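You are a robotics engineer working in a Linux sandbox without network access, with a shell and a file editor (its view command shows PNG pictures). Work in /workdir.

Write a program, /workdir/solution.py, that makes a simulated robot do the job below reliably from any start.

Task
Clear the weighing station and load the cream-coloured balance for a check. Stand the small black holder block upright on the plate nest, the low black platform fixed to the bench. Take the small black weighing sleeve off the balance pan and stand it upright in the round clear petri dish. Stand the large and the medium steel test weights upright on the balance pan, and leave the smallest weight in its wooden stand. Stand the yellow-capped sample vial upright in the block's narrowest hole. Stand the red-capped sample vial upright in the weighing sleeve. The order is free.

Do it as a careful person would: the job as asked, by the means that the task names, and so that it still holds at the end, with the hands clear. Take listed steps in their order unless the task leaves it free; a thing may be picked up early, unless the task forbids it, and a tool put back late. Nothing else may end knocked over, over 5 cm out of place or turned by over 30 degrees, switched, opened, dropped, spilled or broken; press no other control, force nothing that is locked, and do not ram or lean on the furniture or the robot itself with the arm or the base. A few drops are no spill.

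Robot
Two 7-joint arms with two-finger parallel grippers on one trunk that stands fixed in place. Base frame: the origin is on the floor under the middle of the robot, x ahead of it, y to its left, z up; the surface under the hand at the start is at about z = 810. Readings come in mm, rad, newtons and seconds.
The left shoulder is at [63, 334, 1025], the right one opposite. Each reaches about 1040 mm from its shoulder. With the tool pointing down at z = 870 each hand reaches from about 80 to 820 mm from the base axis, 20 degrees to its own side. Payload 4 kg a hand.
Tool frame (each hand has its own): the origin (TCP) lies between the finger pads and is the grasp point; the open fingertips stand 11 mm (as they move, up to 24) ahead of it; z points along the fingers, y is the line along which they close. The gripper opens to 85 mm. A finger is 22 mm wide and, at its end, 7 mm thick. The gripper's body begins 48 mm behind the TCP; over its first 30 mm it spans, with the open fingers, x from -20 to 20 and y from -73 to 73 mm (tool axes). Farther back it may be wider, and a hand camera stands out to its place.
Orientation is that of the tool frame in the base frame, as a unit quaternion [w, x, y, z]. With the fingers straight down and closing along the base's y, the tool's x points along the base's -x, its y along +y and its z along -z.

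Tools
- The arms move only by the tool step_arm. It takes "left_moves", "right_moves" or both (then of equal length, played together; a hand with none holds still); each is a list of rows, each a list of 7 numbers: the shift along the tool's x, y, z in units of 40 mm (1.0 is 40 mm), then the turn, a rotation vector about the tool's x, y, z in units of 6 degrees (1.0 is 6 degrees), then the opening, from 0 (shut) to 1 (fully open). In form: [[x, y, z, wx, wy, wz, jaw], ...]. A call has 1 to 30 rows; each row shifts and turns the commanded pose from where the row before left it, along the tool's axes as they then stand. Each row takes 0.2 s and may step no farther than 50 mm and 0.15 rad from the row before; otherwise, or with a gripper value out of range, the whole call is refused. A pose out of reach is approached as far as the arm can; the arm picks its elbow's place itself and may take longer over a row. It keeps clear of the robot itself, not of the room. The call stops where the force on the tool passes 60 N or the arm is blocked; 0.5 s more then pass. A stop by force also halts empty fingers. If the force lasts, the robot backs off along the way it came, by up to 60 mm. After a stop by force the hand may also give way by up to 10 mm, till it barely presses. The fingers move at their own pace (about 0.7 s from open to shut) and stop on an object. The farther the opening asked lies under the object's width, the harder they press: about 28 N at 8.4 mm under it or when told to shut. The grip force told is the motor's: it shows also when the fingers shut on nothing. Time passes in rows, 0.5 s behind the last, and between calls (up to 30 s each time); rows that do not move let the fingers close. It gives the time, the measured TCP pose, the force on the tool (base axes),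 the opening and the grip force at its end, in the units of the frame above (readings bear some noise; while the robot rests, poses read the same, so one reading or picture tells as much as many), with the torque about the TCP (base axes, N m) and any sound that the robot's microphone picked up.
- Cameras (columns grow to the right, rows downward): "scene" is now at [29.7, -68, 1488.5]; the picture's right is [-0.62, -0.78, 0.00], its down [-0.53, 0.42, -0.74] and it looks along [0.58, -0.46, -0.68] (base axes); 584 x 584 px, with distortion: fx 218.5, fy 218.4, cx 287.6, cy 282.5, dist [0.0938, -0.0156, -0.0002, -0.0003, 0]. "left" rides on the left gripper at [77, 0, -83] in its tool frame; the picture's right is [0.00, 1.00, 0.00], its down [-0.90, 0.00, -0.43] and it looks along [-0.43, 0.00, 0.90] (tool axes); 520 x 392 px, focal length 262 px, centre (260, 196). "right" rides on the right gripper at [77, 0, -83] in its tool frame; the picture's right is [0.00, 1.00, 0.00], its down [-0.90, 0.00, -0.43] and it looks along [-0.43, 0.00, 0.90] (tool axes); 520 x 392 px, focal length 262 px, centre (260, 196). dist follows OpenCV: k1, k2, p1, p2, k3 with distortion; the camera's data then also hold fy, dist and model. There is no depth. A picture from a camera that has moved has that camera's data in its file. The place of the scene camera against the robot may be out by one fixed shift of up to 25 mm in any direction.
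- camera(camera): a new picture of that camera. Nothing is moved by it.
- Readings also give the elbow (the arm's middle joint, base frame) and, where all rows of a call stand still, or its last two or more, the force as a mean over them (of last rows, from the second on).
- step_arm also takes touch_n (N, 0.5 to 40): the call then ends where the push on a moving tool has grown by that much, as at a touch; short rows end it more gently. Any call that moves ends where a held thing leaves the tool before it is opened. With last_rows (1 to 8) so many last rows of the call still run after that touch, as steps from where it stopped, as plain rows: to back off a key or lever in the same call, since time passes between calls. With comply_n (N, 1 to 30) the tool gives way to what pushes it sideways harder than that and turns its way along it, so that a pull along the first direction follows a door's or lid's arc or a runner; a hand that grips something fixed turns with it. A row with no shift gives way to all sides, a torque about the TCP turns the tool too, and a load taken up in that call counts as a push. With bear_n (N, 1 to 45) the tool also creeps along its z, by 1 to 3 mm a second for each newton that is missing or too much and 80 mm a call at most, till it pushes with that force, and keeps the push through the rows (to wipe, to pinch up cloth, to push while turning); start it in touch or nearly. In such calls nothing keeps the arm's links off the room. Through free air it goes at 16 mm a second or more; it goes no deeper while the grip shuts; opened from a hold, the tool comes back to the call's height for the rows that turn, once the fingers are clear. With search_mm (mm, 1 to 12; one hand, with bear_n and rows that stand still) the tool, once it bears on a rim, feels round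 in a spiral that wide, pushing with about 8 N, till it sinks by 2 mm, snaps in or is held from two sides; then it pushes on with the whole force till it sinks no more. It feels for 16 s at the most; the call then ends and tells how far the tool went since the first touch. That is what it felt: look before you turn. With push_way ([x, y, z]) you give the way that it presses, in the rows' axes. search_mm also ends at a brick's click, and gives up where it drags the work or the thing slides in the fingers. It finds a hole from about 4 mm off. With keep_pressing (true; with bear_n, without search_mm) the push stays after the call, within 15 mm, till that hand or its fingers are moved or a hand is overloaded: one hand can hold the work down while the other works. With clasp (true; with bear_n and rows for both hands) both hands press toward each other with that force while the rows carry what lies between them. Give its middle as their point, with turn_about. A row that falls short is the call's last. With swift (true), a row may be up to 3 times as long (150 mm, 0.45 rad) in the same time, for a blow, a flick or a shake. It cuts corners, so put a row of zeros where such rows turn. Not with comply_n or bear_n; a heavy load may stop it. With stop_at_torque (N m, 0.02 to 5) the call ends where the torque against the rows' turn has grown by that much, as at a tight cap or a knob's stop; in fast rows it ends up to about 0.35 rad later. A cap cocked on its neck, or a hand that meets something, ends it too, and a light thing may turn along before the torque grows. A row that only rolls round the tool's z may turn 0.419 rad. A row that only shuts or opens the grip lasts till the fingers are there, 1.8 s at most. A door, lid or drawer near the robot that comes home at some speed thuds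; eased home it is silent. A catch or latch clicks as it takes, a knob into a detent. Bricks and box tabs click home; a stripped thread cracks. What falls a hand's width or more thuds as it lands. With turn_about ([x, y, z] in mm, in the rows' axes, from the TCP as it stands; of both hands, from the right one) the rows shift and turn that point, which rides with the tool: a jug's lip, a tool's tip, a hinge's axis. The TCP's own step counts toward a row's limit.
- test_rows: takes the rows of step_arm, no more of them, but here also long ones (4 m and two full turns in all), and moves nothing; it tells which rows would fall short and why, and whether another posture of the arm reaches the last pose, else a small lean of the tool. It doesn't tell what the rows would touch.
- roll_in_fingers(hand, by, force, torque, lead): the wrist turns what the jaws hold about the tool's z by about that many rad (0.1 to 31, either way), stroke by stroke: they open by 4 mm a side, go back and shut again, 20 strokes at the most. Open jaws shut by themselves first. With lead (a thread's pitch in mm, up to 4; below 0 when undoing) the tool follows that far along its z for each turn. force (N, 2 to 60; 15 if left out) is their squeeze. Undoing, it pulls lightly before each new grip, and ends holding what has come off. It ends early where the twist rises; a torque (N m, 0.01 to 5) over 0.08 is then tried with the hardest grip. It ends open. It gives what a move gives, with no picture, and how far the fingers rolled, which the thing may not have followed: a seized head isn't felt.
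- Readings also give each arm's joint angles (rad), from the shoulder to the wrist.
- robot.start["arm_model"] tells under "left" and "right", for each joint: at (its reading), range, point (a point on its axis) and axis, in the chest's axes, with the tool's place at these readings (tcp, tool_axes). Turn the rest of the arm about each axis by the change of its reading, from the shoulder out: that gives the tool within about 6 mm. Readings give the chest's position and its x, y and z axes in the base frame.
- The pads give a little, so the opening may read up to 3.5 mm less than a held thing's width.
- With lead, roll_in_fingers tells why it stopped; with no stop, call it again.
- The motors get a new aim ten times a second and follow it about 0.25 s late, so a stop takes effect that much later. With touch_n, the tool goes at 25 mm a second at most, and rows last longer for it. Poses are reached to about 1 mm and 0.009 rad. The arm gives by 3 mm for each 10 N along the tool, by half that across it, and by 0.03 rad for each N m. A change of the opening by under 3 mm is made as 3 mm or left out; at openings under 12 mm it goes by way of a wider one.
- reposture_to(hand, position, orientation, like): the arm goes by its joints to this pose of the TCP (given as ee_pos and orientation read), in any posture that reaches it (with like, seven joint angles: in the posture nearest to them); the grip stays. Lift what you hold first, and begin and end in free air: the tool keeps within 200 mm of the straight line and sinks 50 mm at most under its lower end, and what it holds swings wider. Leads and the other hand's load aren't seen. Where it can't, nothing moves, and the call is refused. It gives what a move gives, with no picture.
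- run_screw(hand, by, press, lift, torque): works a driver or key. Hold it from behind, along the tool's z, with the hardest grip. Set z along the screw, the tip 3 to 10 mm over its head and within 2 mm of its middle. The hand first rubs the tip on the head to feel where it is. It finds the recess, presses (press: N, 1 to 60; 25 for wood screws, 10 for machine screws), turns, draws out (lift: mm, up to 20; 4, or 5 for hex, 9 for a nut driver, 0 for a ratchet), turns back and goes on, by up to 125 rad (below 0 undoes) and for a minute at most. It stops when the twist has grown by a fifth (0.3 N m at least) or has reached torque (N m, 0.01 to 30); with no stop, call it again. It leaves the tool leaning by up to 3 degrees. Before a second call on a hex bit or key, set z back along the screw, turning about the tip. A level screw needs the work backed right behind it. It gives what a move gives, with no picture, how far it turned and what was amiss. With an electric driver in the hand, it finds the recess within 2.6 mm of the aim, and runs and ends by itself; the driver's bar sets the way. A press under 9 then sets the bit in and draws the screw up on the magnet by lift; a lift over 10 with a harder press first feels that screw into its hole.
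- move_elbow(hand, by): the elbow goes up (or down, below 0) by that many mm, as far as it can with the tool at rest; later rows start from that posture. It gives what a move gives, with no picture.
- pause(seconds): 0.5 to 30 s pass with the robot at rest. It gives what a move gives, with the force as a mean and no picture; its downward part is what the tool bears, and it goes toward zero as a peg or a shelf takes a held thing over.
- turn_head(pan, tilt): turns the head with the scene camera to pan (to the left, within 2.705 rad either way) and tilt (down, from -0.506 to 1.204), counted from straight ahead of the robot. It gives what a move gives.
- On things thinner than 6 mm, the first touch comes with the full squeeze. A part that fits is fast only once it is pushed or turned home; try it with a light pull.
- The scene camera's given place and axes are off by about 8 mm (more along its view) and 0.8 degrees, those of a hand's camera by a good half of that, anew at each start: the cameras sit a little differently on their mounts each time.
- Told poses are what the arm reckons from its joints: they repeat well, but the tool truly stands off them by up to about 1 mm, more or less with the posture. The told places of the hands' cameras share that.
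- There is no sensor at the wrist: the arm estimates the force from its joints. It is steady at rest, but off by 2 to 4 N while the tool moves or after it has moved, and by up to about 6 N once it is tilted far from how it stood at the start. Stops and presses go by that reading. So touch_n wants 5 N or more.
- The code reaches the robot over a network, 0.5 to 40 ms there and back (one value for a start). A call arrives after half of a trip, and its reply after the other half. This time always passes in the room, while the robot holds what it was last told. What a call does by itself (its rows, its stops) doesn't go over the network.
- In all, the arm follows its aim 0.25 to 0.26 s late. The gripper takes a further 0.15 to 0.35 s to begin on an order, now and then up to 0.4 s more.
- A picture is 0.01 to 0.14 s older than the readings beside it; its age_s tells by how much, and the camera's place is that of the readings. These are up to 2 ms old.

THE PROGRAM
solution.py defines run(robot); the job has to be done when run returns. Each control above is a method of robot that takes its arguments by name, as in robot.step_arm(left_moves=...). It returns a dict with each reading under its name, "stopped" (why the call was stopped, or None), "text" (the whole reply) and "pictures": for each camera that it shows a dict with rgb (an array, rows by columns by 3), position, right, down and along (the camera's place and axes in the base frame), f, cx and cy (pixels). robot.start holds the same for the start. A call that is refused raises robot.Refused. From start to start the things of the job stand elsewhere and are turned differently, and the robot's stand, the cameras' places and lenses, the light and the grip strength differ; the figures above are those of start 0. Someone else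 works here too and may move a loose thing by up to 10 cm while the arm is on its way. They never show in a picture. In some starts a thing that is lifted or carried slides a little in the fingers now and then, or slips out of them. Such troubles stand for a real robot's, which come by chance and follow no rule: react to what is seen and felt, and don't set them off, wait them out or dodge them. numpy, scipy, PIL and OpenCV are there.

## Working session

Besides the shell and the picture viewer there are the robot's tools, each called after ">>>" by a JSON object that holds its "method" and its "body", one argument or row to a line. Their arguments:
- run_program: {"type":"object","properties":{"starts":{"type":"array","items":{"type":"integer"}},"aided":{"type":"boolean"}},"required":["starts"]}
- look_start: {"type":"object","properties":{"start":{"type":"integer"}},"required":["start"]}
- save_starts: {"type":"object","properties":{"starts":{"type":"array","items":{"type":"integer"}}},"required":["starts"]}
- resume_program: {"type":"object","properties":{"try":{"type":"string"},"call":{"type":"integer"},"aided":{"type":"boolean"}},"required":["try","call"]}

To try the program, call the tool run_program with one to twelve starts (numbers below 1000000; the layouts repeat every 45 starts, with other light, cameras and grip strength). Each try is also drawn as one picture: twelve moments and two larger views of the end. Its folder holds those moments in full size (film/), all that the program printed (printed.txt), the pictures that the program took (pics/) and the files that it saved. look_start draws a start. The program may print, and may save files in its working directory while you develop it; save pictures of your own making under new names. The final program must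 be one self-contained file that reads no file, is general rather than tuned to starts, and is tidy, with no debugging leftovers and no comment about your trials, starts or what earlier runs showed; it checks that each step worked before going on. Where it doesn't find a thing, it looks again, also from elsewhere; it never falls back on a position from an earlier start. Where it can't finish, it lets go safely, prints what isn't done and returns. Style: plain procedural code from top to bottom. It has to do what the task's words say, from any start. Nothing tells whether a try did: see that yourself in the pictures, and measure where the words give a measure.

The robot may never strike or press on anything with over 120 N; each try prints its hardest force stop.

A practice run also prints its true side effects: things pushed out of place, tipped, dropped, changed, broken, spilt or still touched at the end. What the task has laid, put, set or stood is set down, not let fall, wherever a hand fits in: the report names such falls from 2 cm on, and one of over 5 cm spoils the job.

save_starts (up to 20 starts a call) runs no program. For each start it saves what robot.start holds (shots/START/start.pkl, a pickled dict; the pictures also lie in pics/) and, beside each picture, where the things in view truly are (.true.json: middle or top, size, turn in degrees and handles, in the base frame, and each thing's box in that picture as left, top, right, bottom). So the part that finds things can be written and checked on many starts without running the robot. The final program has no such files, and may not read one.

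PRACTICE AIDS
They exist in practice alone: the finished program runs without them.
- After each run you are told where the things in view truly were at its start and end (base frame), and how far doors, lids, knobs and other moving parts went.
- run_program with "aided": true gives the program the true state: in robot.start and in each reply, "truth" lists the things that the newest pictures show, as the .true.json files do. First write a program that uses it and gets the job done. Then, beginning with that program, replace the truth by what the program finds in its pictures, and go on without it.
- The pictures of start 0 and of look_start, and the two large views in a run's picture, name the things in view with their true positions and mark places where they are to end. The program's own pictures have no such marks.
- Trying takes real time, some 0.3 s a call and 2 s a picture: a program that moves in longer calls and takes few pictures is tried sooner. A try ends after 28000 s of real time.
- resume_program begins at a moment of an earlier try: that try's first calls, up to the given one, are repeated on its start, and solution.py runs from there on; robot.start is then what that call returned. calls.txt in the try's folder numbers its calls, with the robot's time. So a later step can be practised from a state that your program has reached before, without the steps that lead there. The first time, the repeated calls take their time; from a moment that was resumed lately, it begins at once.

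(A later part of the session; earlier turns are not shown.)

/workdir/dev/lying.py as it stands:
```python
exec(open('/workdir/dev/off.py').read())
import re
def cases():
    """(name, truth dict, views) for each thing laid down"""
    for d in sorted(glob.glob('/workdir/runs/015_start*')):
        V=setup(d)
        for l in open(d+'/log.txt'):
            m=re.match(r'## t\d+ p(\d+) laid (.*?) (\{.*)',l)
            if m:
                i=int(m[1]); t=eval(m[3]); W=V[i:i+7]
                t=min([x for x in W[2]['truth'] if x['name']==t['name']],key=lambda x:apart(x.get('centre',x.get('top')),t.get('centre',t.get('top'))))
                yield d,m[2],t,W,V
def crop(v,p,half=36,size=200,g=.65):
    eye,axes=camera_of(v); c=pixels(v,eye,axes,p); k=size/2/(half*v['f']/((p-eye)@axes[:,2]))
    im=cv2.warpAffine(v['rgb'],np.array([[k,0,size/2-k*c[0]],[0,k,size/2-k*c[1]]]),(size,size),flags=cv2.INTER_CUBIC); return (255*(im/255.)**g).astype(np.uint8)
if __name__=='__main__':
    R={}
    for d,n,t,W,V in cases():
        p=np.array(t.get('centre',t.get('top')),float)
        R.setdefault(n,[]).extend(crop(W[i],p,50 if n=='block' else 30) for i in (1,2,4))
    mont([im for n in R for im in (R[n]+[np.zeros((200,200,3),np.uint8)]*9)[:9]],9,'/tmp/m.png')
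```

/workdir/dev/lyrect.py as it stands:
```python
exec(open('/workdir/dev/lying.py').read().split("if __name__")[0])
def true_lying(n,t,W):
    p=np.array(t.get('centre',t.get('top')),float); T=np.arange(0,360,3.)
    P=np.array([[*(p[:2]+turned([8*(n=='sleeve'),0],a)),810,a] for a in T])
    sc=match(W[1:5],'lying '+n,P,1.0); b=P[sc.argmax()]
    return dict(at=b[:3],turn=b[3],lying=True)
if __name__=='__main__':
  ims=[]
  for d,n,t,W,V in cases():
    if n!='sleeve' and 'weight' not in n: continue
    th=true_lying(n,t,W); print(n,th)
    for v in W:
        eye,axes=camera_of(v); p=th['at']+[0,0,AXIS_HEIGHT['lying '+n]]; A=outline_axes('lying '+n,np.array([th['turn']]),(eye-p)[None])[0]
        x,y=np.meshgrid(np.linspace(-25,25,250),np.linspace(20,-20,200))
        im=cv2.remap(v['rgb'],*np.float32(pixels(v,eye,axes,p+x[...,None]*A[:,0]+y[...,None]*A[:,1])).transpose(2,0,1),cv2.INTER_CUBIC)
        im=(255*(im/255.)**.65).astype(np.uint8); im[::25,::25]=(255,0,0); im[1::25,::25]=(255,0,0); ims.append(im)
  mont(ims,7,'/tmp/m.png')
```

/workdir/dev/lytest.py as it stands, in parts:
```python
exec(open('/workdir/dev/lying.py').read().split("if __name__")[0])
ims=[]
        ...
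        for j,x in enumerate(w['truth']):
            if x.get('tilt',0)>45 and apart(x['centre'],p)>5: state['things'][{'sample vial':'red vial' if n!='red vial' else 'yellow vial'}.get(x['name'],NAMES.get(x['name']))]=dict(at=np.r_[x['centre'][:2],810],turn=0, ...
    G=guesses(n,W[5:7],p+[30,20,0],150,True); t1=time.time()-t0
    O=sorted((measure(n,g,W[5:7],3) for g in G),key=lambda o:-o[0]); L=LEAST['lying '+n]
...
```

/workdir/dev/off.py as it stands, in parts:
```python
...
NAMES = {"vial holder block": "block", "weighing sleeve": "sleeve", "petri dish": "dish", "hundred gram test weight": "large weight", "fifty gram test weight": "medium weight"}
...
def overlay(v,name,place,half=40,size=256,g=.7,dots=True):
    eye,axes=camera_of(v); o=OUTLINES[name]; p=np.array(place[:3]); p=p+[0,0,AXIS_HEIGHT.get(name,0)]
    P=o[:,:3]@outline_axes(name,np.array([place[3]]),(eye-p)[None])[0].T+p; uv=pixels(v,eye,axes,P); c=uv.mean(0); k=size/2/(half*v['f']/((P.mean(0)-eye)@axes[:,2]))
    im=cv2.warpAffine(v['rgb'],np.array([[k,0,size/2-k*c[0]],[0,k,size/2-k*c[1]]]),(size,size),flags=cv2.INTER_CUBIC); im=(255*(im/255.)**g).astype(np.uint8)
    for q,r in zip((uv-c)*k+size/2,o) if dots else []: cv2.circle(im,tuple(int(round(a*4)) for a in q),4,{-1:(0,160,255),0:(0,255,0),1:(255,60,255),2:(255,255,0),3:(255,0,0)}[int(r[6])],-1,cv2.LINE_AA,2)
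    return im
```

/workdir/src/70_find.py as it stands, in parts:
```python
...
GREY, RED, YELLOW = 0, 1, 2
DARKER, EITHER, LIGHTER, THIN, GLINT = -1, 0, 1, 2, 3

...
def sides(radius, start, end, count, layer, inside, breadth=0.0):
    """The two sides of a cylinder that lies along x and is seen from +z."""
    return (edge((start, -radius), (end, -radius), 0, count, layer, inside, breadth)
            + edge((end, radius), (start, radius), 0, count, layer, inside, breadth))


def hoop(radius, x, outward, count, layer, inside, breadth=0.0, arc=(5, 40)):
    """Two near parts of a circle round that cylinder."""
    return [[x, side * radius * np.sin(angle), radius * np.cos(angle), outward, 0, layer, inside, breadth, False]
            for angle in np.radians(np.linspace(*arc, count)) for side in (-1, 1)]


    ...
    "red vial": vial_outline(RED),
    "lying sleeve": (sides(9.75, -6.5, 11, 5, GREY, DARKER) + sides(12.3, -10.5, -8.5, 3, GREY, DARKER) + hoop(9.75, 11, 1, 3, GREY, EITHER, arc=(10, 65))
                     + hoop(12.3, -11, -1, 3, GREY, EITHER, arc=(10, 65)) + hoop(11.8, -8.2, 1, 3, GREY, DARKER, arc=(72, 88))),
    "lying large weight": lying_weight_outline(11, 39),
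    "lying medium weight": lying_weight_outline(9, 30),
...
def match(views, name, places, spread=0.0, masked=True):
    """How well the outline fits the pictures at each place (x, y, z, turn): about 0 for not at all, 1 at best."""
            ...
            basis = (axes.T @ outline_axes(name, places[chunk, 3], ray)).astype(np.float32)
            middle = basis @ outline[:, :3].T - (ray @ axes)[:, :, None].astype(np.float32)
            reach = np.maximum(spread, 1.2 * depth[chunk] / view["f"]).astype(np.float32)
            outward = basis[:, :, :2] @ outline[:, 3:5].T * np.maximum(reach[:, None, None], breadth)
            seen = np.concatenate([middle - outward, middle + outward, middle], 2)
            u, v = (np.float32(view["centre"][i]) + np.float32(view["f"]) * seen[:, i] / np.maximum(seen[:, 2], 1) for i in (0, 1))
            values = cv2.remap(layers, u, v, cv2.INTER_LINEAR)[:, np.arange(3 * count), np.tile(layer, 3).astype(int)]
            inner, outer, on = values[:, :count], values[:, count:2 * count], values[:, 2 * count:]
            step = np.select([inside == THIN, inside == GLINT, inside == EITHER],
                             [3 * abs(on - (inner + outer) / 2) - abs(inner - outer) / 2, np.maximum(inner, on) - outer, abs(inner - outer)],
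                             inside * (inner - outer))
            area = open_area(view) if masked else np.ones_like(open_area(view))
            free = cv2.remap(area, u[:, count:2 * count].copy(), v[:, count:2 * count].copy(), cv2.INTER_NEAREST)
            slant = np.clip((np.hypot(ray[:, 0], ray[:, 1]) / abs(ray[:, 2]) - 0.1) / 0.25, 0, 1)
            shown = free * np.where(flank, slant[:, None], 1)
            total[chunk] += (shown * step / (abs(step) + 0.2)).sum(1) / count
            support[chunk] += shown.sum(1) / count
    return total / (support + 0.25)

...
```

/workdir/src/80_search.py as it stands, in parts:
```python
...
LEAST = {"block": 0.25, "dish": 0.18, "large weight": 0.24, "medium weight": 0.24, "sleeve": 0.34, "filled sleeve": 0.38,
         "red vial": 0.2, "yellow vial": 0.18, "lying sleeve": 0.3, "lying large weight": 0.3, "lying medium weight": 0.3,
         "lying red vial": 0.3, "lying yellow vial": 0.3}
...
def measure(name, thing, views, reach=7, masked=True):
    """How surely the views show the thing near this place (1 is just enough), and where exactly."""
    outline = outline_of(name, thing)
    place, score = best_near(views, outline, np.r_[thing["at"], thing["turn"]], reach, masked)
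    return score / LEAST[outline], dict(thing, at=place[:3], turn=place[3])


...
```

View /tmp/m.png

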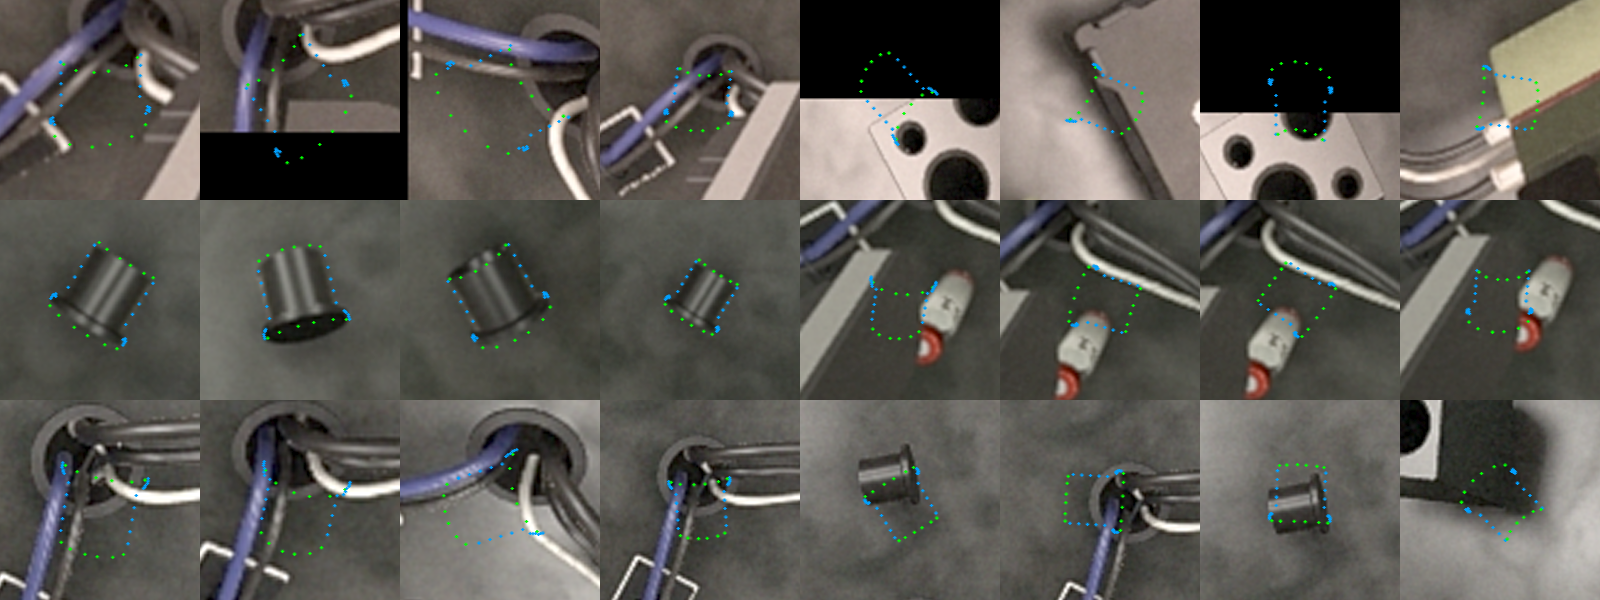

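```bash
cd /workdir; python3 - <<'E'
p='src/70_find.py'; s=open(p).read()
s=s.replace('DARKER, EITHER, LIGHTER, THIN, GLINT = -1, 0, 1, 2, 3','DARKER, EITHER, LIGHTER, THIN, GLINT, PLAIN = -1, 0, 1, 2, 3, 4')
s=s.replace('''np.select([inside == THIN, inside == GLINT, inside == EITHER],
                             [3 * abs(on - (inner + outer) / 2) - abs(inner - outer) / 2, np.maximum(inner, on) - outer, abs(inner - outer)],
                             inside * (inner - outer))''','''np.select([inside == THIN, inside == GLINT, inside == EITHER, inside == PLAIN],
                             [3 * abs(on - (inner + outer) / 2) - abs(inner - outer) / 2, np.maximum(inner, on) - outer,
                              abs(inner - outer), 0.06 - abs(inner - on) - abs(outer - on)],
                             inside * (inner - outer))''')
a=s.index('    "lying sleeve": ('); b=s.index('    "lying large weight"')
s=s[:a]+'''    "lying sleeve": (sides(9.75, -6.5, 11, 5, GREY, DARKER) + sides(12.3, -10.5, -8.5, 3, GREY, DARKER) + sides(5.5, -5, 9, 3, GREY, LIGHTER, 3)
                     + hoop(9.75, 11, 1, 3, GREY, EITHER, arc=(10, 65)) + hoop(12.3, -11, -1, 3, GREY, EITHER, arc=(10, 65))
                     + hoop(11.8, -8.2, 1, 3, GREY, DARKER, arc=(72, 88)) + hoop(9.75, 2, 1, 5, GREY, PLAIN, 4, (5, 60))),
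'''+s[b:]
open(p,'w').write(s)
p='dev/off.py'; s=open(p).read()
s=s.replace("3:(255,0,0)}","3:(255,0,0),4:(255,255,255)}")
open(p,'w').write(s)
p='dev/lytest.py'; s=open(p).read()
s=s.replace("if x.get('tilt',0)>45 and apart","if x.get('tilt',0)>45 and (x['name'] in NAMES or x['name']=='sample vial') and apart")
s=s.replace("    G=guesses","    from_truth=true_lying(n,t,W); print('at truth: coarse',match(W[5:7],'lying '+n,np.r_[from_truth['at'],from_truth['turn']][None],3.2),'fine',measure(n,from_truth,W[5:7],3)[0]*LEAST['lying '+n])\n    G=guesses")
s=s.replace("lying.py').read().split(\"if __name__\")[0])","lyrect.py').read().split(\"if __name__=='__main__':\")[0])")
open(p,'w').write(s)
E
python3 dev/lytest.py weight 2>&1 | sed 's/np.float64//g'; python3 dev/lytest.py sleeve 2>&1 | sed 's/np.float64//g'
```

```text
at truth: coarse [0.43] fine 0.4814419002097515
11 medium weight 0.9s [((0.48), 0, 1), ((0.35), 1, -171), ((0.3), 163, -26), ((0.3), 136, -162), ((0.29), 144, -68)] close 0.46 flip 0.41 err [0.2  0.15] 
     singles [((0.51), 0.3, -1.2, -3), ((0.54), -0.3, -0.2, 0), ((0.64), -0.5, -0.7, -1), ((0.49), 1.1, 1.3, 0), ((0.36), 1.2, 6.9, -5)]
at truth: coarse [0.48] fine 0.6132829333541887
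23 medium weight 1.0s [((0.61), 0, 0), ((0.42), 116, -148), ((0.37), 8, -175), ((0.35), 125, 168), ((0.34), 171, 85)] close 0.60 flip 0.46 err [0.28 0.84] 
     singles [((0.37), -6.7, 1.4, 7), ((0.65), -0.5, -0.7, -1), ((0.63), 0.6, -1.2, 1), ((0.5), -0.2, -0.2, 0), ((0.43), 1.2, -0.4, 0)]
at truth: coarse [0.62] fine 0.6690534501701928
t6 large weight 1.0s [((0.67), 0, 0), ((0.41), 2, 178), ((0.34), 9, 143), ((0.29), 89, -21), ((0.28), 138, -121)] close 0.65 flip 0.41 err [-0.07  0.63] 
     singles [((0.49), 0.1, 0.0, 0), ((0.55), 0.0, 0.4, 0), ((0.64), -0.2, -0.7, 0), ((0.62), -0.8, -0.1, 0), ((0.47), 0.7, -2.0, 0)]
at truth: coarse [0.35] fine 0.5437852903718176
t6 medium weight 1.0s [((0.54), 1, 0), ((0.41), 90, -165), ((0.37), 2, -175), ((0.3), 134, -173), ((0.29), 170, 39)] close 0.57 flip 0.38 err [0.97 0.77] 
     singles [((0.4), -5.4, 0.9, 8), ((0.47), 0.4, 0.2, 0), ((0.55), -0.1, -0.9, 0), ((0.57), -1.2, -0.5, 4), ((0.56), 0.2, -0.3, -3)]
at truth: coarse [0.4] fine 0.42604947048604996
11 sleeve 1.1s [((0.43), 7, -1), ((0.34), 161, -171), ((0.3), 153, -151), ((0.24), 152, 109), ((0.24), 168, 100)] close 0.36 flip 0.26 err [7.38 0.11] 
     singles [((0.2), 4.0, -0.5, -1), ((0.4), -0.0, -0.2, 0), ((0.41), -0.9, -0.1, 0), ((0.28), 0.9, 0.7, 2), ((0.38), -0.8, -0.7, 3)]
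at truth: coarse [0.43] fine 0.4592498457498373
23 sleeve 1.1s [((0.46), 7, 0), ((0.42), 146, -171), ((0.38), 156, 50), ((0.33), 154, -16), ((0.31), 10, -179)] close 0.37 flip 0.29 err [ 7.87 -0.36] 
     singles [((0.22), 2.3, -0.0, 0), ((0.39), 0.2, -0.1, 0), ((0.41), 0.7, -0.1, 0), ((0.4), -0.8, -0.4, 3), ((0.28), -0.1, -0.1, -3)]
at truth: coarse [0.37] fine 0.44855341414417577
t6 sleeve 1.1s [((0.45), 7, 0), ((0.27), 91, -19), ((0.27), 6, -176), ((0.27), 89, 158), ((0.16), 182, -76)] close 0.41 flip 0.27 err [ 7.7  -0.08] 
     singles [((0.24), 2.6, 1.0, 1), ((0.44), -0.2, 0.1, 1), ((0.38), -0.3, -0.2, -1), ((0.35), 1.9, -0.6, -1), ((0.38), 0.9, 0.4, -1)]
```

```bash
cd /workdir; grep -n '^##' runs/016_start2/log.txt | sed -n '/carry yellow vial right pick \[701/,/carry medium weight left pick \[309/p' | cut -c1-200; echo; awk '/carry medium weight left pick \[322/,/carry medium weight right pick/' runs/016_start2/log.txt | grep -vE '^(left|right)_' | cut -c1-260 | head -50
```

```text
127:## t211 p29 > carry yellow vial right pick [701.4,-864.4,866.7,-39.8,38.0] place [421.8,-710.1,920.7,-16.0,38.0] cost 0.54 final True gap 29.00
130:## t217 p30   measure yellow vial views 1 r 7 sure 2.23 bench [261.5,-156.2,810.0] shift [0.6,-0.1] err[0.7,-0.3] 
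131:## t217 p30   measure yellow vial views 1 r 7 sure 2.23 bench [261.5,-156.2,810.0] shift [0.0,0.0] err[0.7,-0.3] 
133:## t219 p31   measure yellow vial views 1 r 7 sure 3.33 bench [260.9,-155.9,810.0] shift [-0.6,0.2] err[0.1,-0.0] 
134:## t219 p31   measure yellow vial views 2 r 7 sure 3.03 bench [261.0,-156.2,810.0] shift [0.1,-0.2] err[0.2,-0.3] 
139:## t225 p31 < pick_up True 14.80
143:## t232 p32   measure block views 1 r 7 sure 2.58 bench [-0.1,-0.5,839.0] shift [-0.9,-0.8] err[-0.8,-0.4] dturn 0.3 
144:## t232 p32   measure yellow vial views 1 r 7 sure 2.75 bench [-79.3,19.4,920.1] shift [-0.2,0.5] err[0.0,-0.4] in hand
154:## t253 p32 < stir_in False -0.30
158:## t258 p33   measure block views 1 r 7 sure 2.58 bench [0.8,-0.4,839.0] shift [0.9,0.1] err[0.1,-0.3] dturn 0.6 
159:## t258 p33   measure yellow vial views 1 r 7 sure 3.03 bench [-78.4,18.6,920.6] shift [0.9,-0.5] err[0.9,-0.3] tilt 3 in hand
170:## t279 p33 < stir_in False 0.50
174:## t284 p34   measure block views 1 r 7 sure 2.57 bench [0.1,-0.4,839.0] shift [-0.6,0.0] err[-0.6,-0.3] dturn 0.6 
175:## t284 p34   measure yellow vial views 1 r 7 sure 3.11 bench [-78.0,18.9,920.7] shift [-0.2,0.1] err[1.3,-0.9] tilt 3 in hand
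185:## t304 p34 < stir_in False 0.40
189:## t309 p35   measure block views 1 r 7 sure 2.57 bench [-1.0,-0.5,839.0] shift [-1.1,-0.1] err[-0.7,0.6] dturn 0.6 
190:## t309 p35   measure yellow vial views 1 r 7 sure 3.05 bench [-78.0,18.9,920.6] shift [0.8,-0.5] err[2.3,-0.9] tilt 6 in hand
200:## t328 p35 < stir_in False 0.50
203:## t331 p35 < set_down yellow vial held True 14.80
214:## t350 p35 < touch_down 1.60
218:## t355 p36   measure yellow vial views 1 r 7 sure 3.31 bench [-50.8,-125.5,810.0] shift [-0.8,4.5] err[0.4,-0.4] 
219:## t355 p36 < set_down yellow vial held False 29.10
220:## t355 p36 > carry medium weight left pick [309.8,-370.6,840.6,-100.7,46.0] place [752.5,-234.7,898.6,-39.2,46.0] cost 0.65 final True gap 32.00

## t508 p47 > carry medium weight left pick [322.8,-342.4,839.0,-88.9,54.0] place [713.7,-238.3,897.0,-10.7,54.0] cost 1.18 final True gap 32.00
309 step l 4 t509.5 [188.2,811.0,1201.5] F [0.3,-0.1,0.4] gap 31.9 0.1 q [-0.8,0.4,0.9,1.0,-0.4,1.7,0.2]  
310 step r 8 t511.6 [406.8,-690.3,1200.0] F [1.4,-0.3,-1.7] gap 28.8 0.0 q [-0.5,0.4,0.6,1.0,-0.3,1.7,0.2]  
311 step r 6 t513.4 [188.8,-813.9,1199.0] F [0.3,0.4,-0.2] gap 28.8 0.1 q [-0.9,0.4,0.8,1.0,-0.3,1.7,0.2]  
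312 step l 9 t515.7 [503.5,561.5,1199.7] F [-0.4,-1.5,0.6] gap 31.9 0.1 q [-0.2,0.4,0.5,1.0,-0.2,1.7,0.1]  
313 step l 9 t518.8 [530.5,160.9,1202.2] F [1.6,-0.3,0.9] gap 31.9 0.0 q [0.5,0.3,0.2,0.9,-0.1,1.7,0.1]  
314 step l 9 t521.9 [253.1,-131.9,1199.7] F [1.0,-1.0,-0.6] gap 31.9 0.1 q [1.1,0.4,-0.1,0.9,0.1,1.7,-0.0]  
315 step l 10 t525.3 [320.2,-299.2,918.0] F [3.9,-1.0,-1.3] gap 31.9 0.0 q [0.5,0.9,-0.8,1.8,-0.1,-0.1,0.9]  
316 move l 0 t529.2 [320.4,-299.6,918.5] F [3.7,-0.5,-1.5] gap 31.9 0.1 q [0.8,0.7,-0.3,1.8,1.1,-0.4,-0.6]  
## t530 p48   measure medium weight views 1 r 7 sure 1.85 bench [-123.6,360.9,810.0] shift [0.0,0.2] err[-0.0,0.1] 
## t530 p48   measure medium weight views 1 r 7 sure 1.85 bench [-123.6,360.9,810.0] shift [0.0,0.0] err[-0.0,0.1] 
319 step l 5 t532.6 [323.3,-341.3,873.3] F [2.9,0.5,-0.8] gap 31.9 0.1 q [0.9,0.8,-0.2,1.7,1.0,-0.4,-0.5]  
## t534 p49   measure medium weight views 1 r 7 sure 1.67 bench [-123.1,361.6,810.0] shift [0.5,0.8] err[0.5,0.9] 
## t534 p49   measure medium weight views 2 r 7 sure 1.92 bench [-123.6,360.9,810.0] shift [-0.5,-0.8] err[-0.0,0.1] 
322 step l 2 t534.6 [322.8,-342.2,872.0] F [4.1,0.0,-1.1] gap 31.9 0.1 q [0.9,0.8,-0.2,1.7,1.0,-0.4,-0.5]  
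323 step l 10 t537.1 [322.9,-342.0,839.1] F [3.2,-0.2,-0.9] gap 31.9 0.0 q [0.9,0.9,-0.1,1.7,0.9,-0.4,-0.4]  
324 step l 4 t538.9 [323.0,-341.9,839.1] F [3.1,-0.1,-1.1] gap 17.6 23.9 q [0.9,0.9,-0.1,1.7,0.9,-0.4,-0.4]  
325 step l 3 t540.0 [322.1,-341.7,854.2] F [3.4,-0.6,-1.9] gap 17.6 24.4 q [0.9,0.9,-0.2,1.7,1.0,-0.4,-0.5]  
## t540 p49 < pick_up True 17.60
326 step l 4 t542.1 [323.4,-341.4,979.0] F [3.9,-0.6,-0.8] gap 17.6 23.6 q [0.8,0.7,-0.3,1.6,1.8,-0.3,-1.3]  
327 step l 8 t544.2 [581.0,-337.9,969.8] F [3.3,-1.0,-1.4] gap 17.6 23.2 q [0.8,0.9,0.1,1.1,2.0,-0.5,-1.8]  
328 step l 9 t547.1 [689.1,-257.3,964.3] F [0.2,0.0,1.9] gap 17.6 23.5 q [1.4,1.4,1.6,1.0,1.7,-0.8,-3.1]  
329 step l 12 t550.1 [426.9,-10.5,1200.2] F [1.2,-1.2,-0.5] gap 17.6 23.9 q [1.4,0.7,1.7,1.0,2.3,-1.9,-2.6]  
330 move l 0 t553.1 [427.8,-10.0,1200.9] F [0.8,-1.1,0.2] gap 17.6 24.1 q [1.0,0.4,0.4,1.0,3.0,-1.7,-3.0]  
## t553 p49 > straighten_arm left
331 reposture_to REFUSED it found no way there; nothing moved
332 step l 13 t556.5 [664.8,-201.1,969.2] F [0.7,0.5,0.5] gap 17.6 23.6 q [1.4,1.4,1.8,1.1,1.6,-1.0,-3.1]  
## t556 p49 TRAVEL FAILED left [713.2,-238.3,925.0,-10.7,54.0] [664.8,-201.1,969.2,-16.5,46.8]
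## t556 p49 < set_down medium weight held True 17.60
333 step l 6 t557.3 [663.8,-204.3,968.9] F [0.2,1.7,1.8] gap 17.6 23.4 q [1.4,1.4,1.8,1.1,1.6,-1.0,-3.1]  
334 step l 11 t560.2 [435.1,-0.1,1199.7] F [1.4,-1.3,-0.4] gap 17.6 23.3 q [1.4,0.7,1.7,1.0,2.3,-1.9,-2.6]  
335 move l 0 t563.0 [435.0,-0.2,1199.8] F [1.8,-1.2,0.4] gap 17.6 23.9 q [1.1,0.4,0.6,1.0,2.9,-1.7,-3.0]  
## t563 p49 > straighten_arm left
336 reposture_to REFUSED it found no way there; nothing moved
337 step l 15 t566.4 [580.6,-283.0,990.4] F [0.9,0.2,1.8] gap 17.6 23.7 q [1.4,1.3,1.9,1.0,1.6,-1.2,-3.1]  
## t566 p49 TRAVEL FAILED left [637.1,-389.4,867.0,-21.0,54.0] [580.6,-283.0,990.4,-26.9,41.8]
## t566 p49 < set_down medium weight held True 17.60
338 step l 6 t568.4 [634.3,-422.7,915.0] F [0.7,0.6,0.2] gap 17.6 24.1 q [1.2,1.4,1.5,0.6,1.6,-0.7,-3.1]  
339 step l 15 t572.0 [363.1,-67.0,1199.5] F [1.4,-0.8,0.6] gap 17.6 23.7 q [1.6,0.6,1.6,1.0,2.3,-1.9,-2.6]  
340 move l 0 t574.7 [364.0,-65.8,1200.0] F [1.9,-2.0,0.5] gap 17.6 23.4 q [1.3,0.4,0.6,1.0,2.9,-1.7,-3.0]  
## t575 p49 > straighten_arm left
341 reposture_to REFUSED it found no way there; nothing moved
342 step l 16 t579.2 [634.6,-429.2,913.8] F [1.3,0.7,0.7] gap 17.6 23.7 q [1.2,1.4,1.5,0.5,1.6,-0.7,-3.1]  
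343 move l 0 t580.2 [634.8,-429.1,913.6] F [2.3,0.2,0.8] gap 17.6 23.3 q [1.2,1.4,1.5,0.5,1.7,-0.7,-3.1]  
344 step l 2 t581.2 [638.7,-435.9,866.6] F [1.7,0.4,0.9] gap 17.6 23.6 q [1.2,1.5,1.4,0.5,1.7,-0.6,-3.1]  
345 move l 0 t582.1 [638.9,-435.8,866.8] F [1.8,0.4,0.9] gap 17.6 23.5 q [1.2,1.5,1.4,0.5,1.7,-0.6,-3.1]  
346 step l 3 t583.2 [638.9,-435.8,866.8] F [1.8,0.4,0.9] gap 17.6 23.6 q [1.2,1.5,1.4,0.5,1.7,-0.6,-3.1]  
347 step l 3 t584.5 [638.2,-436.6,867.5] F [1.0,0.5,0.5] gap 17.6 23.4 q [1.2,1.5,1.4,0.5,1.7,-0.6,-3.1]  
348 step l 3 t585.6 [638.2,-436.6,867.4] F [1.1,0.5,0.5] gap 17.6 23.3 q [1.2,1.5,1.4,0.5,1.7,-0.6,-3.1]  
349 step l 3 t587.5 [638.9,-434.7,866.5] F [2.2,1.1,1.3] gap 17.6 23.8 q [1.2,1.5,1.4,0.5,1.7,-0.6,-3.1]  
```

```bash
cd /workdir; sed -n '139,202p' runs/016_start2/log.txt | grep -vE '^(left|right)_' | sed 's/q \[[^]]*\]//' | cut -c1-220; cat dev/exp_base.py
```

```text
## t225 p31 < pick_up True 14.80
142 step r 2 t226.5 [701.2,-865.1,918.7] F [2.3,0.0,-2.7] gap 14.8 23.7   
143 step r 9 t228.8 [421.1,-780.0,966.8] F [2.5,0.4,-1.2] gap 14.8 23.8   
144 step r 6 t230.6 [360.2,-691.6,976.5] F [1.3,-1.2,0.3] gap 14.8 24.1   
## t232 p32   measure block views 1 r 7 sure 2.58 bench [-0.1,-0.5,839.0] shift [-0.9,-0.8] err[-0.8,-0.4] dturn 0.3 
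## t232 p32   measure yellow vial views 1 r 7 sure 2.75 bench [-79.3,19.4,920.1] shift [-0.2,0.5] err[0.0,-0.4] in hand
147 step r 2 t232.7 [422.0,-710.9,976.1] F [-0.9,0.9,-1.0] gap 14.8 24.0   
148 step r 3 t233.8 [421.7,-711.4,976.8] F [0.6,0.5,-2.0] gap 14.8 24.1   
149 step r 3 t234.9 [420.4,-711.6,976.9] F [2.0,0.7,0.0] gap 14.8 24.2   
150 step r 3 t236.1 [421.6,-711.3,975.8] F [0.6,-1.0,0.9] gap 14.8 24.3   
151 step r 3 t237.2 [420.8,-710.8,976.8] F [2.3,-0.9,0.9] gap 14.8 23.8   
152 step r 11 t239.9 [421.1,-711.4,960.6] F [0.1,-0.2,1.2] gap 14.8 23.3   
153 step r 3 t241.1 [421.1,-711.4,960.5] F [2.3,0.0,0.9] gap 14.8 23.8   
154 step r 30 t247.6 [421.8,-712.6,950.9] F [0.6,0.0,0.5] gap 14.8 23.6   
155 step r 30 t252.8 [420.9,-711.2,948.1] F [2.7,-0.9,1.2] gap 14.8 24.5  stopped in row 24 (right hand): the force on the tool changed by as much as was asked; the commanded pose now  
## t253 p32 < stir_in False -0.30
156 step r 4 t254.2 [420.9,-711.2,948.1] F [2.8,-1.0,1.1] gap 14.8 24.0   
157 step r 5 t255.7 [421.2,-711.2,968.5] F [2.0,-0.9,0.0] gap 14.8 23.7   
158 step r 2 t256.7 [360.2,-692.1,976.3] F [1.5,-0.8,-0.3] gap 14.8 24.1   
## t258 p33   measure block views 1 r 7 sure 2.58 bench [0.8,-0.4,839.0] shift [0.9,0.1] err[0.1,-0.3] dturn 0.6 
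## t258 p33   measure yellow vial views 1 r 7 sure 3.03 bench [-78.4,18.6,920.6] shift [0.9,-0.5] err[0.9,-0.3] tilt 3 in hand
161 step r 2 t258.8 [421.2,-710.3,975.7] F [1.8,0.2,0.3] gap 14.8 24.4   
162 step r 3 t259.9 [420.7,-711.4,975.7] F [0.9,-2.0,-0.4] gap 14.8 23.9   
163 step r 3 t261.0 [421.4,-710.6,976.0] F [0.6,0.3,-0.9] gap 14.8 24.0   
164 step r 11 t263.7 [421.4,-710.5,958.7] F [1.9,0.7,0.8] gap 14.8 23.8   
165 step r 3 t264.9 [421.6,-710.7,959.6] F [1.7,-0.7,-1.3] gap 14.8 24.0   
166 step r 3 t266.0 [421.0,-711.2,959.6] F [0.9,-0.6,-0.1] gap 14.8 24.4   
167 step r 3 t267.1 [421.0,-711.2,959.6] F [1.3,-1.2,-1.0] gap 14.8 24.1   
168 step r 3 t268.3 [421.5,-710.5,960.6] F [1.2,0.7,-0.2] gap 14.8 23.7   
169 step r 30 t274.8 [421.0,-712.1,950.2] F [0.1,1.3,0.1] gap 14.8 23.8   
170 step r 30 t278.9 [420.5,-710.8,948.2] F [2.1,0.4,3.5] gap 14.8 23.9  stopped in row 18 (right hand): the force on the tool changed by as much as was asked; the commanded pose now  
## t279 p33 < stir_in False 0.50
171 step r 4 t280.2 [419.9,-711.8,948.2] F [1.4,1.2,4.7] gap 14.8 24.3   
172 step r 5 t281.8 [419.3,-711.8,965.7] F [0.0,-1.0,-2.0] gap 14.8 23.6   
173 step r 2 t282.8 [360.7,-691.5,976.5] F [2.5,0.3,-0.4] gap 14.8 24.2   
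## t284 p34   measure block views 1 r 7 sure 2.57 bench [0.1,-0.4,839.0] shift [-0.6,0.0] err[-0.6,-0.3] dturn 0.6 
## t284 p34   measure yellow vial views 1 r 7 sure 3.11 bench [-78.0,18.9,920.7] shift [-0.2,0.1] err[1.3,-0.9] tilt 3 in hand
176 step r 2 t284.8 [420.7,-711.2,975.3] F [1.2,-0.1,-0.2] gap 14.8 23.0   
177 step r 3 t285.9 [420.6,-711.2,976.3] F [0.9,-0.3,-2.0] gap 14.8 23.9   
178 step r 12 t288.9 [418.6,-710.7,959.5] F [3.1,-1.7,0.2] gap 14.8 23.5   
179 step r 3 t290.0 [418.4,-710.7,959.4] F [3.1,-1.7,0.2] gap 14.8 23.5   
180 step r 3 t291.1 [419.8,-710.0,960.2] F [1.4,-0.5,-1.4] gap 14.8 23.9   
181 step r 3 t292.3 [418.5,-710.2,959.4] F [0.1,-2.4,-0.7] gap 14.8 23.9   
182 step r 3 t293.4 [419.1,-710.7,960.1] F [0.9,0.1,-0.1] gap 14.8 23.8   
183 step r 30 t299.9 [420.1,-711.5,951.1] F [1.2,0.5,-0.4] gap 14.8 24.0   
184 step r 30 t304.3 [419.9,-711.4,948.2] F [2.4,0.3,0.8] gap 14.8 23.8  stopped in row 19 (right hand): the force on the tool changed by as much as was asked; the commanded pose now  
## t304 p34 < stir_in False 0.40
185 step r 4 t305.7 [420.2,-711.6,948.1] F [2.1,1.2,5.2] gap 14.8 23.9   
186 step r 5 t307.2 [419.6,-712.0,965.6] F [1.5,0.4,-1.5] gap 14.8 23.5   
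187 step r 2 t308.1 [360.9,-691.6,976.5] F [3.1,0.1,-0.6] gap 14.8 24.1   
## t309 p35   measure block views 1 r 7 sure 2.57 bench [-1.0,-0.5,839.0] shift [-1.1,-0.1] err[-0.7,0.6] dturn 0.6 
## t309 p35   measure yellow vial views 1 r 7 sure 3.05 bench [-78.0,18.9,920.6] shift [0.8,-0.5] err[2.3,-0.9] tilt 6 in hand
190 step r 2 t310.2 [419.0,-711.2,975.6] F [0.2,0.5,-1.2] gap 14.8 24.0   
191 step r 3 t311.4 [418.9,-710.5,975.6] F [0.1,1.8,0.1] gap 14.8 23.6   
192 step r 11 t314.1 [419.5,-710.1,959.7] F [0.5,-0.4,-0.3] gap 14.8 24.4   
193 step r 3 t315.2 [421.1,-711.3,960.0] F [0.1,-0.3,-0.4] gap 14.8 23.7   
194 step r 3 t316.4 [421.1,-711.3,959.9] F [0.2,-0.3,-0.4] gap 14.8 23.2   
195 step r 3 t317.5 [420.2,-711.1,959.9] F [3.3,0.7,-0.3] gap 14.8 23.8   
196 step r 3 t318.6 [421.1,-710.7,959.2] F [1.6,0.6,0.1] gap 14.8 23.6   
197 step r 30 t325.1 [420.6,-712.3,951.3] F [-0.2,-1.7,-0.9] gap 14.8 23.9   
198 step r 30 t328.3 [419.4,-712.5,948.2] F [0.6,-1.1,0.9] gap 14.8 24.0  stopped in row 13 (right hand): the force on the tool changed by as much as was asked; the commanded pose now  
## t328 p35 < stir_in False 0.50
199 step r 4 t329.6 [420.3,-713.1,948.1] F [-0.1,0.6,2.9] gap 14.8 23.8   
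200 step r 5 t331.1 [419.9,-713.5,967.9] F [1.4,0.4,-3.5] gap 14.8 23.5   

def resume(robot, hand, heading, gap=0.0, name="yellow vial"):
    state.update({"robot": robot, "reading": robot.start, "bench": None, "things": {}, "lost": {}, "held": dict(name=name, hand=hand, load=None), "failed": [], "tries": {}, "heading": {hand: heading}, "gap": {hand: gap},
                  "told mount": {}, "mount": {}, "finger views": {"left": [], "right": []}})
def show(hand, tag, truth=False):
    r = state["reading"]; out = [tag, fmt(pose_now(hand)), "F", fmt(r[hand + "_contact_force"]), "gap", r[hand + "_finger_gap"], (r["stopped"] or "")[:20]]
    if truth:
        for t in look(hand)["truth"]:
            if t["name"] in ("sample vial", "holder block narrow hole", "weighing sleeve") and apart(t.get("centre", t.get("top")), pose_now(hand)) < 40: out += [t["name"][-4:], fmt(t.get("centre", t.get("top"))), t.get("tilt")]
    print(*out)
def stir(hand, aim, top, bottom, radius, rate, per, force):
    heights = np.arange(top, bottom - 0.01, -rate)[1:]
    a = 2 * np.pi * np.arange(len(heights)) / per
    path = aim[:3] + np.column_stack([radius * np.cos(a), radius * np.sin(a), heights]); path[-1, :2] = aim[:2]
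    at, axes = tool_frame(hand)
    return play(hand, [np.r_[axes.T @ step / 40, 0, 0, 0] for step in np.diff([at, *path], axis=0)], touch_n=force)
def tilt_of(hand):
    v = look(hand); c = [t for t in v["truth"] if t["name"] == "sample vial"]
    return min(c, key=lambda t: apart(t["centre"], pose_now(hand))).get("tilt")
def trials(h, name, holder, hold, heading, tilt, cases):
    depth = HOLDERS[name][2]; plan = dict(hand=h, place_hold=np.array(hold), place_tilt=tilt)
    for (dx, dy), *opt in cases:
        place = poses_holding(h, seat(name), [heading], tilt, plan["place_hold"])[0]
        at, axes = tool_frame(h); state["held"]["load"] = (corners_of(name, dict(at=at + axes @ plan["place_hold"], turn=0, lying=False)) - at) @ axes
        move(h, shifted(pose_now(h), place[2] + depth + 22 - pose_now(h)[2]), step=6); move(h, shifted(place, depth + 22, 38))
        if not aim_at_holder(name, plan): print("lost"); return
        place = poses_holding(h, seat(name), [heading], tilt, plan["place_hold"])[0]; out = []
        for ex, ey in [(dx, dy), (0, 0), (-1.5, 0), (1.5, 0), (0, 1.5), (0, -1.5)]:
            aim = place + np.r_[turned([ex, ey], heading), 0, 0, 0]
            move(h, shifted(aim, depth + 5), step=8); move_exactly(h, shifted(aim, depth + 4))
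            ok = stir(h, aim, depth + 4, depth - 4.5, *opt)
            out.append("%s %.1f %s t%s" % ("in" if ok else "STOP", pose_now(h)[2] - place[2] - depth, fmt(turned(pose_now(h)[:2] - place[:2], -heading)), tilt_of(h)))
            if ok: break
            move(h, shifted(pose_now(h), 4))
        else: print((dx, dy), opt, out); return
        rest = touch_down(h, shifted(pose_now(h), place[2] - 10 - pose_now(h)[2])) - 10
        print((dx, dy), opt, " | ".join(out), "rest %.1f" % rest)
        set_fingers(h, 29.0); move_exactly(h, poses_holding(h, seat(name), [heading], tilt, np.array(hold))[0]); set_fingers(h, 0.0)
```

```bash
cd /workdir; for r in 011 012 013 014; do echo == $r; cut -c1-250 runs/${r}_start23/printed.txt | head -40; done; grep -h 'stir_in' runs/016*/log.txt | awk '{print $6,$7}' | tr '\n' ';'
```

```text
== 011
start [325.6,-714.8,961.1,-24.8,29.7] F [-1.1,-0.1,-1.5] gap 14.3  vial [331.0,-717.0,927.0] 0
6 [324.4,-715.3,949.4,-24.8,29.7] F [0.5,-0.1,0.0] gap 14.0 stopped in row 10 (r vial [329.0,-718.0,915.0] 2
t the tool's z of: [4.712, -3.491]
chest position: [-0.1, -0.0, 1024.7]
chest axes: [[1.0, 0.0, 0.0], [0.0, 1.0, 0.0], [0.0, 0.0, 1.0]]
head pan, tilt: [-0.745, 0.859]
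stopped in row 10 (right hand): the force on the tool changed by as much as was asked; the commanded pose now lies on the row's line, as far along as the tool got
10 [324.6,-715.6,949.4,-24.6,29.8] F [-0.1,0.1,-0.2] gap 14.0 stopped in row 8 (ri vial [330.0,-718.0,915.0] 2

14 [324.1,-716.1,949.3,-24.8,30.1] F [-0.1,-0.1,-0.3] gap 14.0 stopped in row 11 (r vial [329.0,-719.0,915.0] 3

18 [325.7,-715.6,949.4,-24.9,29.6] F [-0.3,0.9,1.8] gap 14.0 stopped in row 12 (r vial [330.0,-718.0,915.0] 4

24 [323.5,-718.6,942.9,-24.7,30.6] F [-1.6,-0.6,20.0] gap 15.7  vial [327.0,-723.0,913.0] 11

sim 234 s, cpu 0 s, 6 pictures, tries 
== 012
start [325.6,-714.8,961.1,-24.8,29.7] F [-1.1,-0.1,-1.5] gap 14.3  vial [331.0,-717.0,927.0] 0 hole [330.0,-716.0,864.0] None
(0, 0) [326.0,-713.5,921.9,-24.9,29.9] F [-0.1,0.6,0.0] gap 14.0 stopped in row 5 (ri vial [331.0,-716.0,887.0] 1 hole [331.0,-715.0,864.0] None
   7.4 s stopped in row 5 (right hand): it sank and bears again, or is held from two sides; the commanded pose is now the measured one
(2, 0) [322.7,-714.1,943.3,-24.3,29.9] F [0.1,-0.5,-0.3] gap 12.9 stopped in row 5 (ri vial [333.0,-719.0,910.0] 24 hole [340.0,-723.0,864.0] None
   12.2 s stopped in row 5 (right hand): it sank and bears again, or is held from two sides; the commanded pose is now the measured one
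(-2, 0) [328.2,-717.0,937.6,-25.1,30.0] F [0.9,1.1,3.5] gap 12.9  vial [342.0,-724.0,906.0] 43 hole [353.0,-728.0,864.0] None
   17.7 s , tilt: [-0.745, 0.859]
(0, -2) [323.5,-723.2,932.2,-25.3,31.0] F [1.6,-0.1,3.2] gap 13.3  vial [340.0,-731.0,904.0] 57 hole [352.0,-737.0,864.0] None
   18.3 s , tilt: [-0.745, 0.859]
(0, 3) [325.1,-712.2,934.2,-24.1,31.6] F [-0.8,-0.5,-0.3] gap 13.3 stopped in row 5 (ri vial [343.0,-721.0,908.0] 68 hole [354.0,-738.0,864.0] None
   8.7 s stopped in row 5 (right hand): it sank and bears again, or is held from two sides; the commanded pose is now the measured one
(2.5, 2.5) [325.9,-712.7,920.0,-23.8,33.5] F [-0.4,0.3,1.1] gap 13.6 stopped in row 5 (ri vial [347.0,-722.0,899.0] 94
   8.6 s stopped in row 5 (right hand): it sank and bears again, or is held from two sides; the commanded pose is now the measured one
sim 316 s, cpu 1 s, 7 pictures, tries 
== 013
(0, 0) [1.2, 0.3, 5, 6] in -4.3 [0.8,-0.4] t2 rest 0.4
(1.2, 0) [1.2, 0.3, 5, 6] in -4.1 [2.1,-0.2] t1 rest 0.4
(-1.2, 0) [1.2, 0.3, 5, 6] in -3.5 [-0.0,0.1] t0 rest 0.5
(0, 1.2) [1.2, 0.3, 5, 6] in -3.7 [-0.0,1.4] t0 rest 0.9
(0, -1.2) [1.2, 0.3, 5, 6] in -3.6 [0.1,-0.8] t0 rest 0.3
(2.2, 0) [1.2, 0.3, 5, 6] STOP 0.1 [2.2,-0.3] t1 | in -3.1 [0.7,0.4] t0 rest 0.4
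(-2.2, 0) [1.2, 0.3, 5, 6] STOP 0.7 [-0.8,-0.6] t1 | in -3.2 [0.6,0.2] t0 rest 0.8
(0, 2.2) [1.2, 0.3, 5, 6] STOP 1.0 [0.8,1.2] t0 | in -4.6 [0.5,-0.0] t0 rest 0.9
(0, -2.2) [1.2, 0.3, 5, 6] STOP 0.3 [-0.4,-3.5] t0 | in -3.9 [0.6,0.6] t0 rest 0.2
(0, 0) [0, 0.3, 5, 6] in -6.4 [-0.6,0.1] t0 rest 0.6
(1.2, 0) [0, 0.3, 5, 6] ['STOP 0.6 [1.9,-0.7] t2', 'STOP 0.4 [-0.6,0.2] t3', 'STOP 0.4 [-1.7,0.5] t3', 'STOP 0.4 [1.9,-0.0] t4', 'STOP 0.6 [-0.6,1.5] t4', 'STOP 0.8 [0.4,-2.4] t4']
sim 608 s, cpu 2 s, 31 pictures, tries 
== 014
(0, 0) [1.8, 0.25, 6, 6] in -4.9 [0.5,0.4] t1 rest 0.5
(2.2, 0) [1.8, 0.25, 6, 6] STOP 0.6 [2.2,-0.2] t1 | in -4.3 [-0.8,0.0] t1 rest 0.9
(-2.2, 0) [1.8, 0.25, 6, 6] in -4.2 [-2.0,-0.0] t1 rest -0.3
(0, 2.2) [1.8, 0.25, 6, 6] in -4.9 [-0.1,2.0] t1 rest 0.5
(0, -2.2) [1.8, 0.25, 6, 6] in -3.7 [-0.1,-1.7] t2 rest 2.6
(1.6, 1.6) [1.8, 0.25, 6, 6] in -5.2 [1.5,1.4] t1 rest 0.0
(-1.6, -1.6) [1.8, 0.25, 6, 6] STOP 0.2 [-0.9,-2.5] t0 | in -4.6 [0.3,0.1] t0 rest 0.3
(3.5, 0) [1.8, 0.25, 6, 6] ['STOP -0.2 [2.6,-0.3] t3', 'STOP 0.2 [0.6,-0.6] t3', 'STOP 0.5 [0.6,-0.4] t4', 'STOP 0.2 [1.0,1.1] t3', 'STOP 0.3 [0.2,-0.8] t3', 'STOP 0.1 [-0.7,-1.1] t3']
sim 511 s, cpu 1 s, 23 pictures, tries 
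True -2.27;True -3.17;True -3.49;True -4.39;True -1.92;False -0.30;False 0.50;False 0.40;False 0.50;True -4.20;False 0.71;True -5.90;True -4.67;True -5.51;True -4.09;True -5.48;True -0.20;
```

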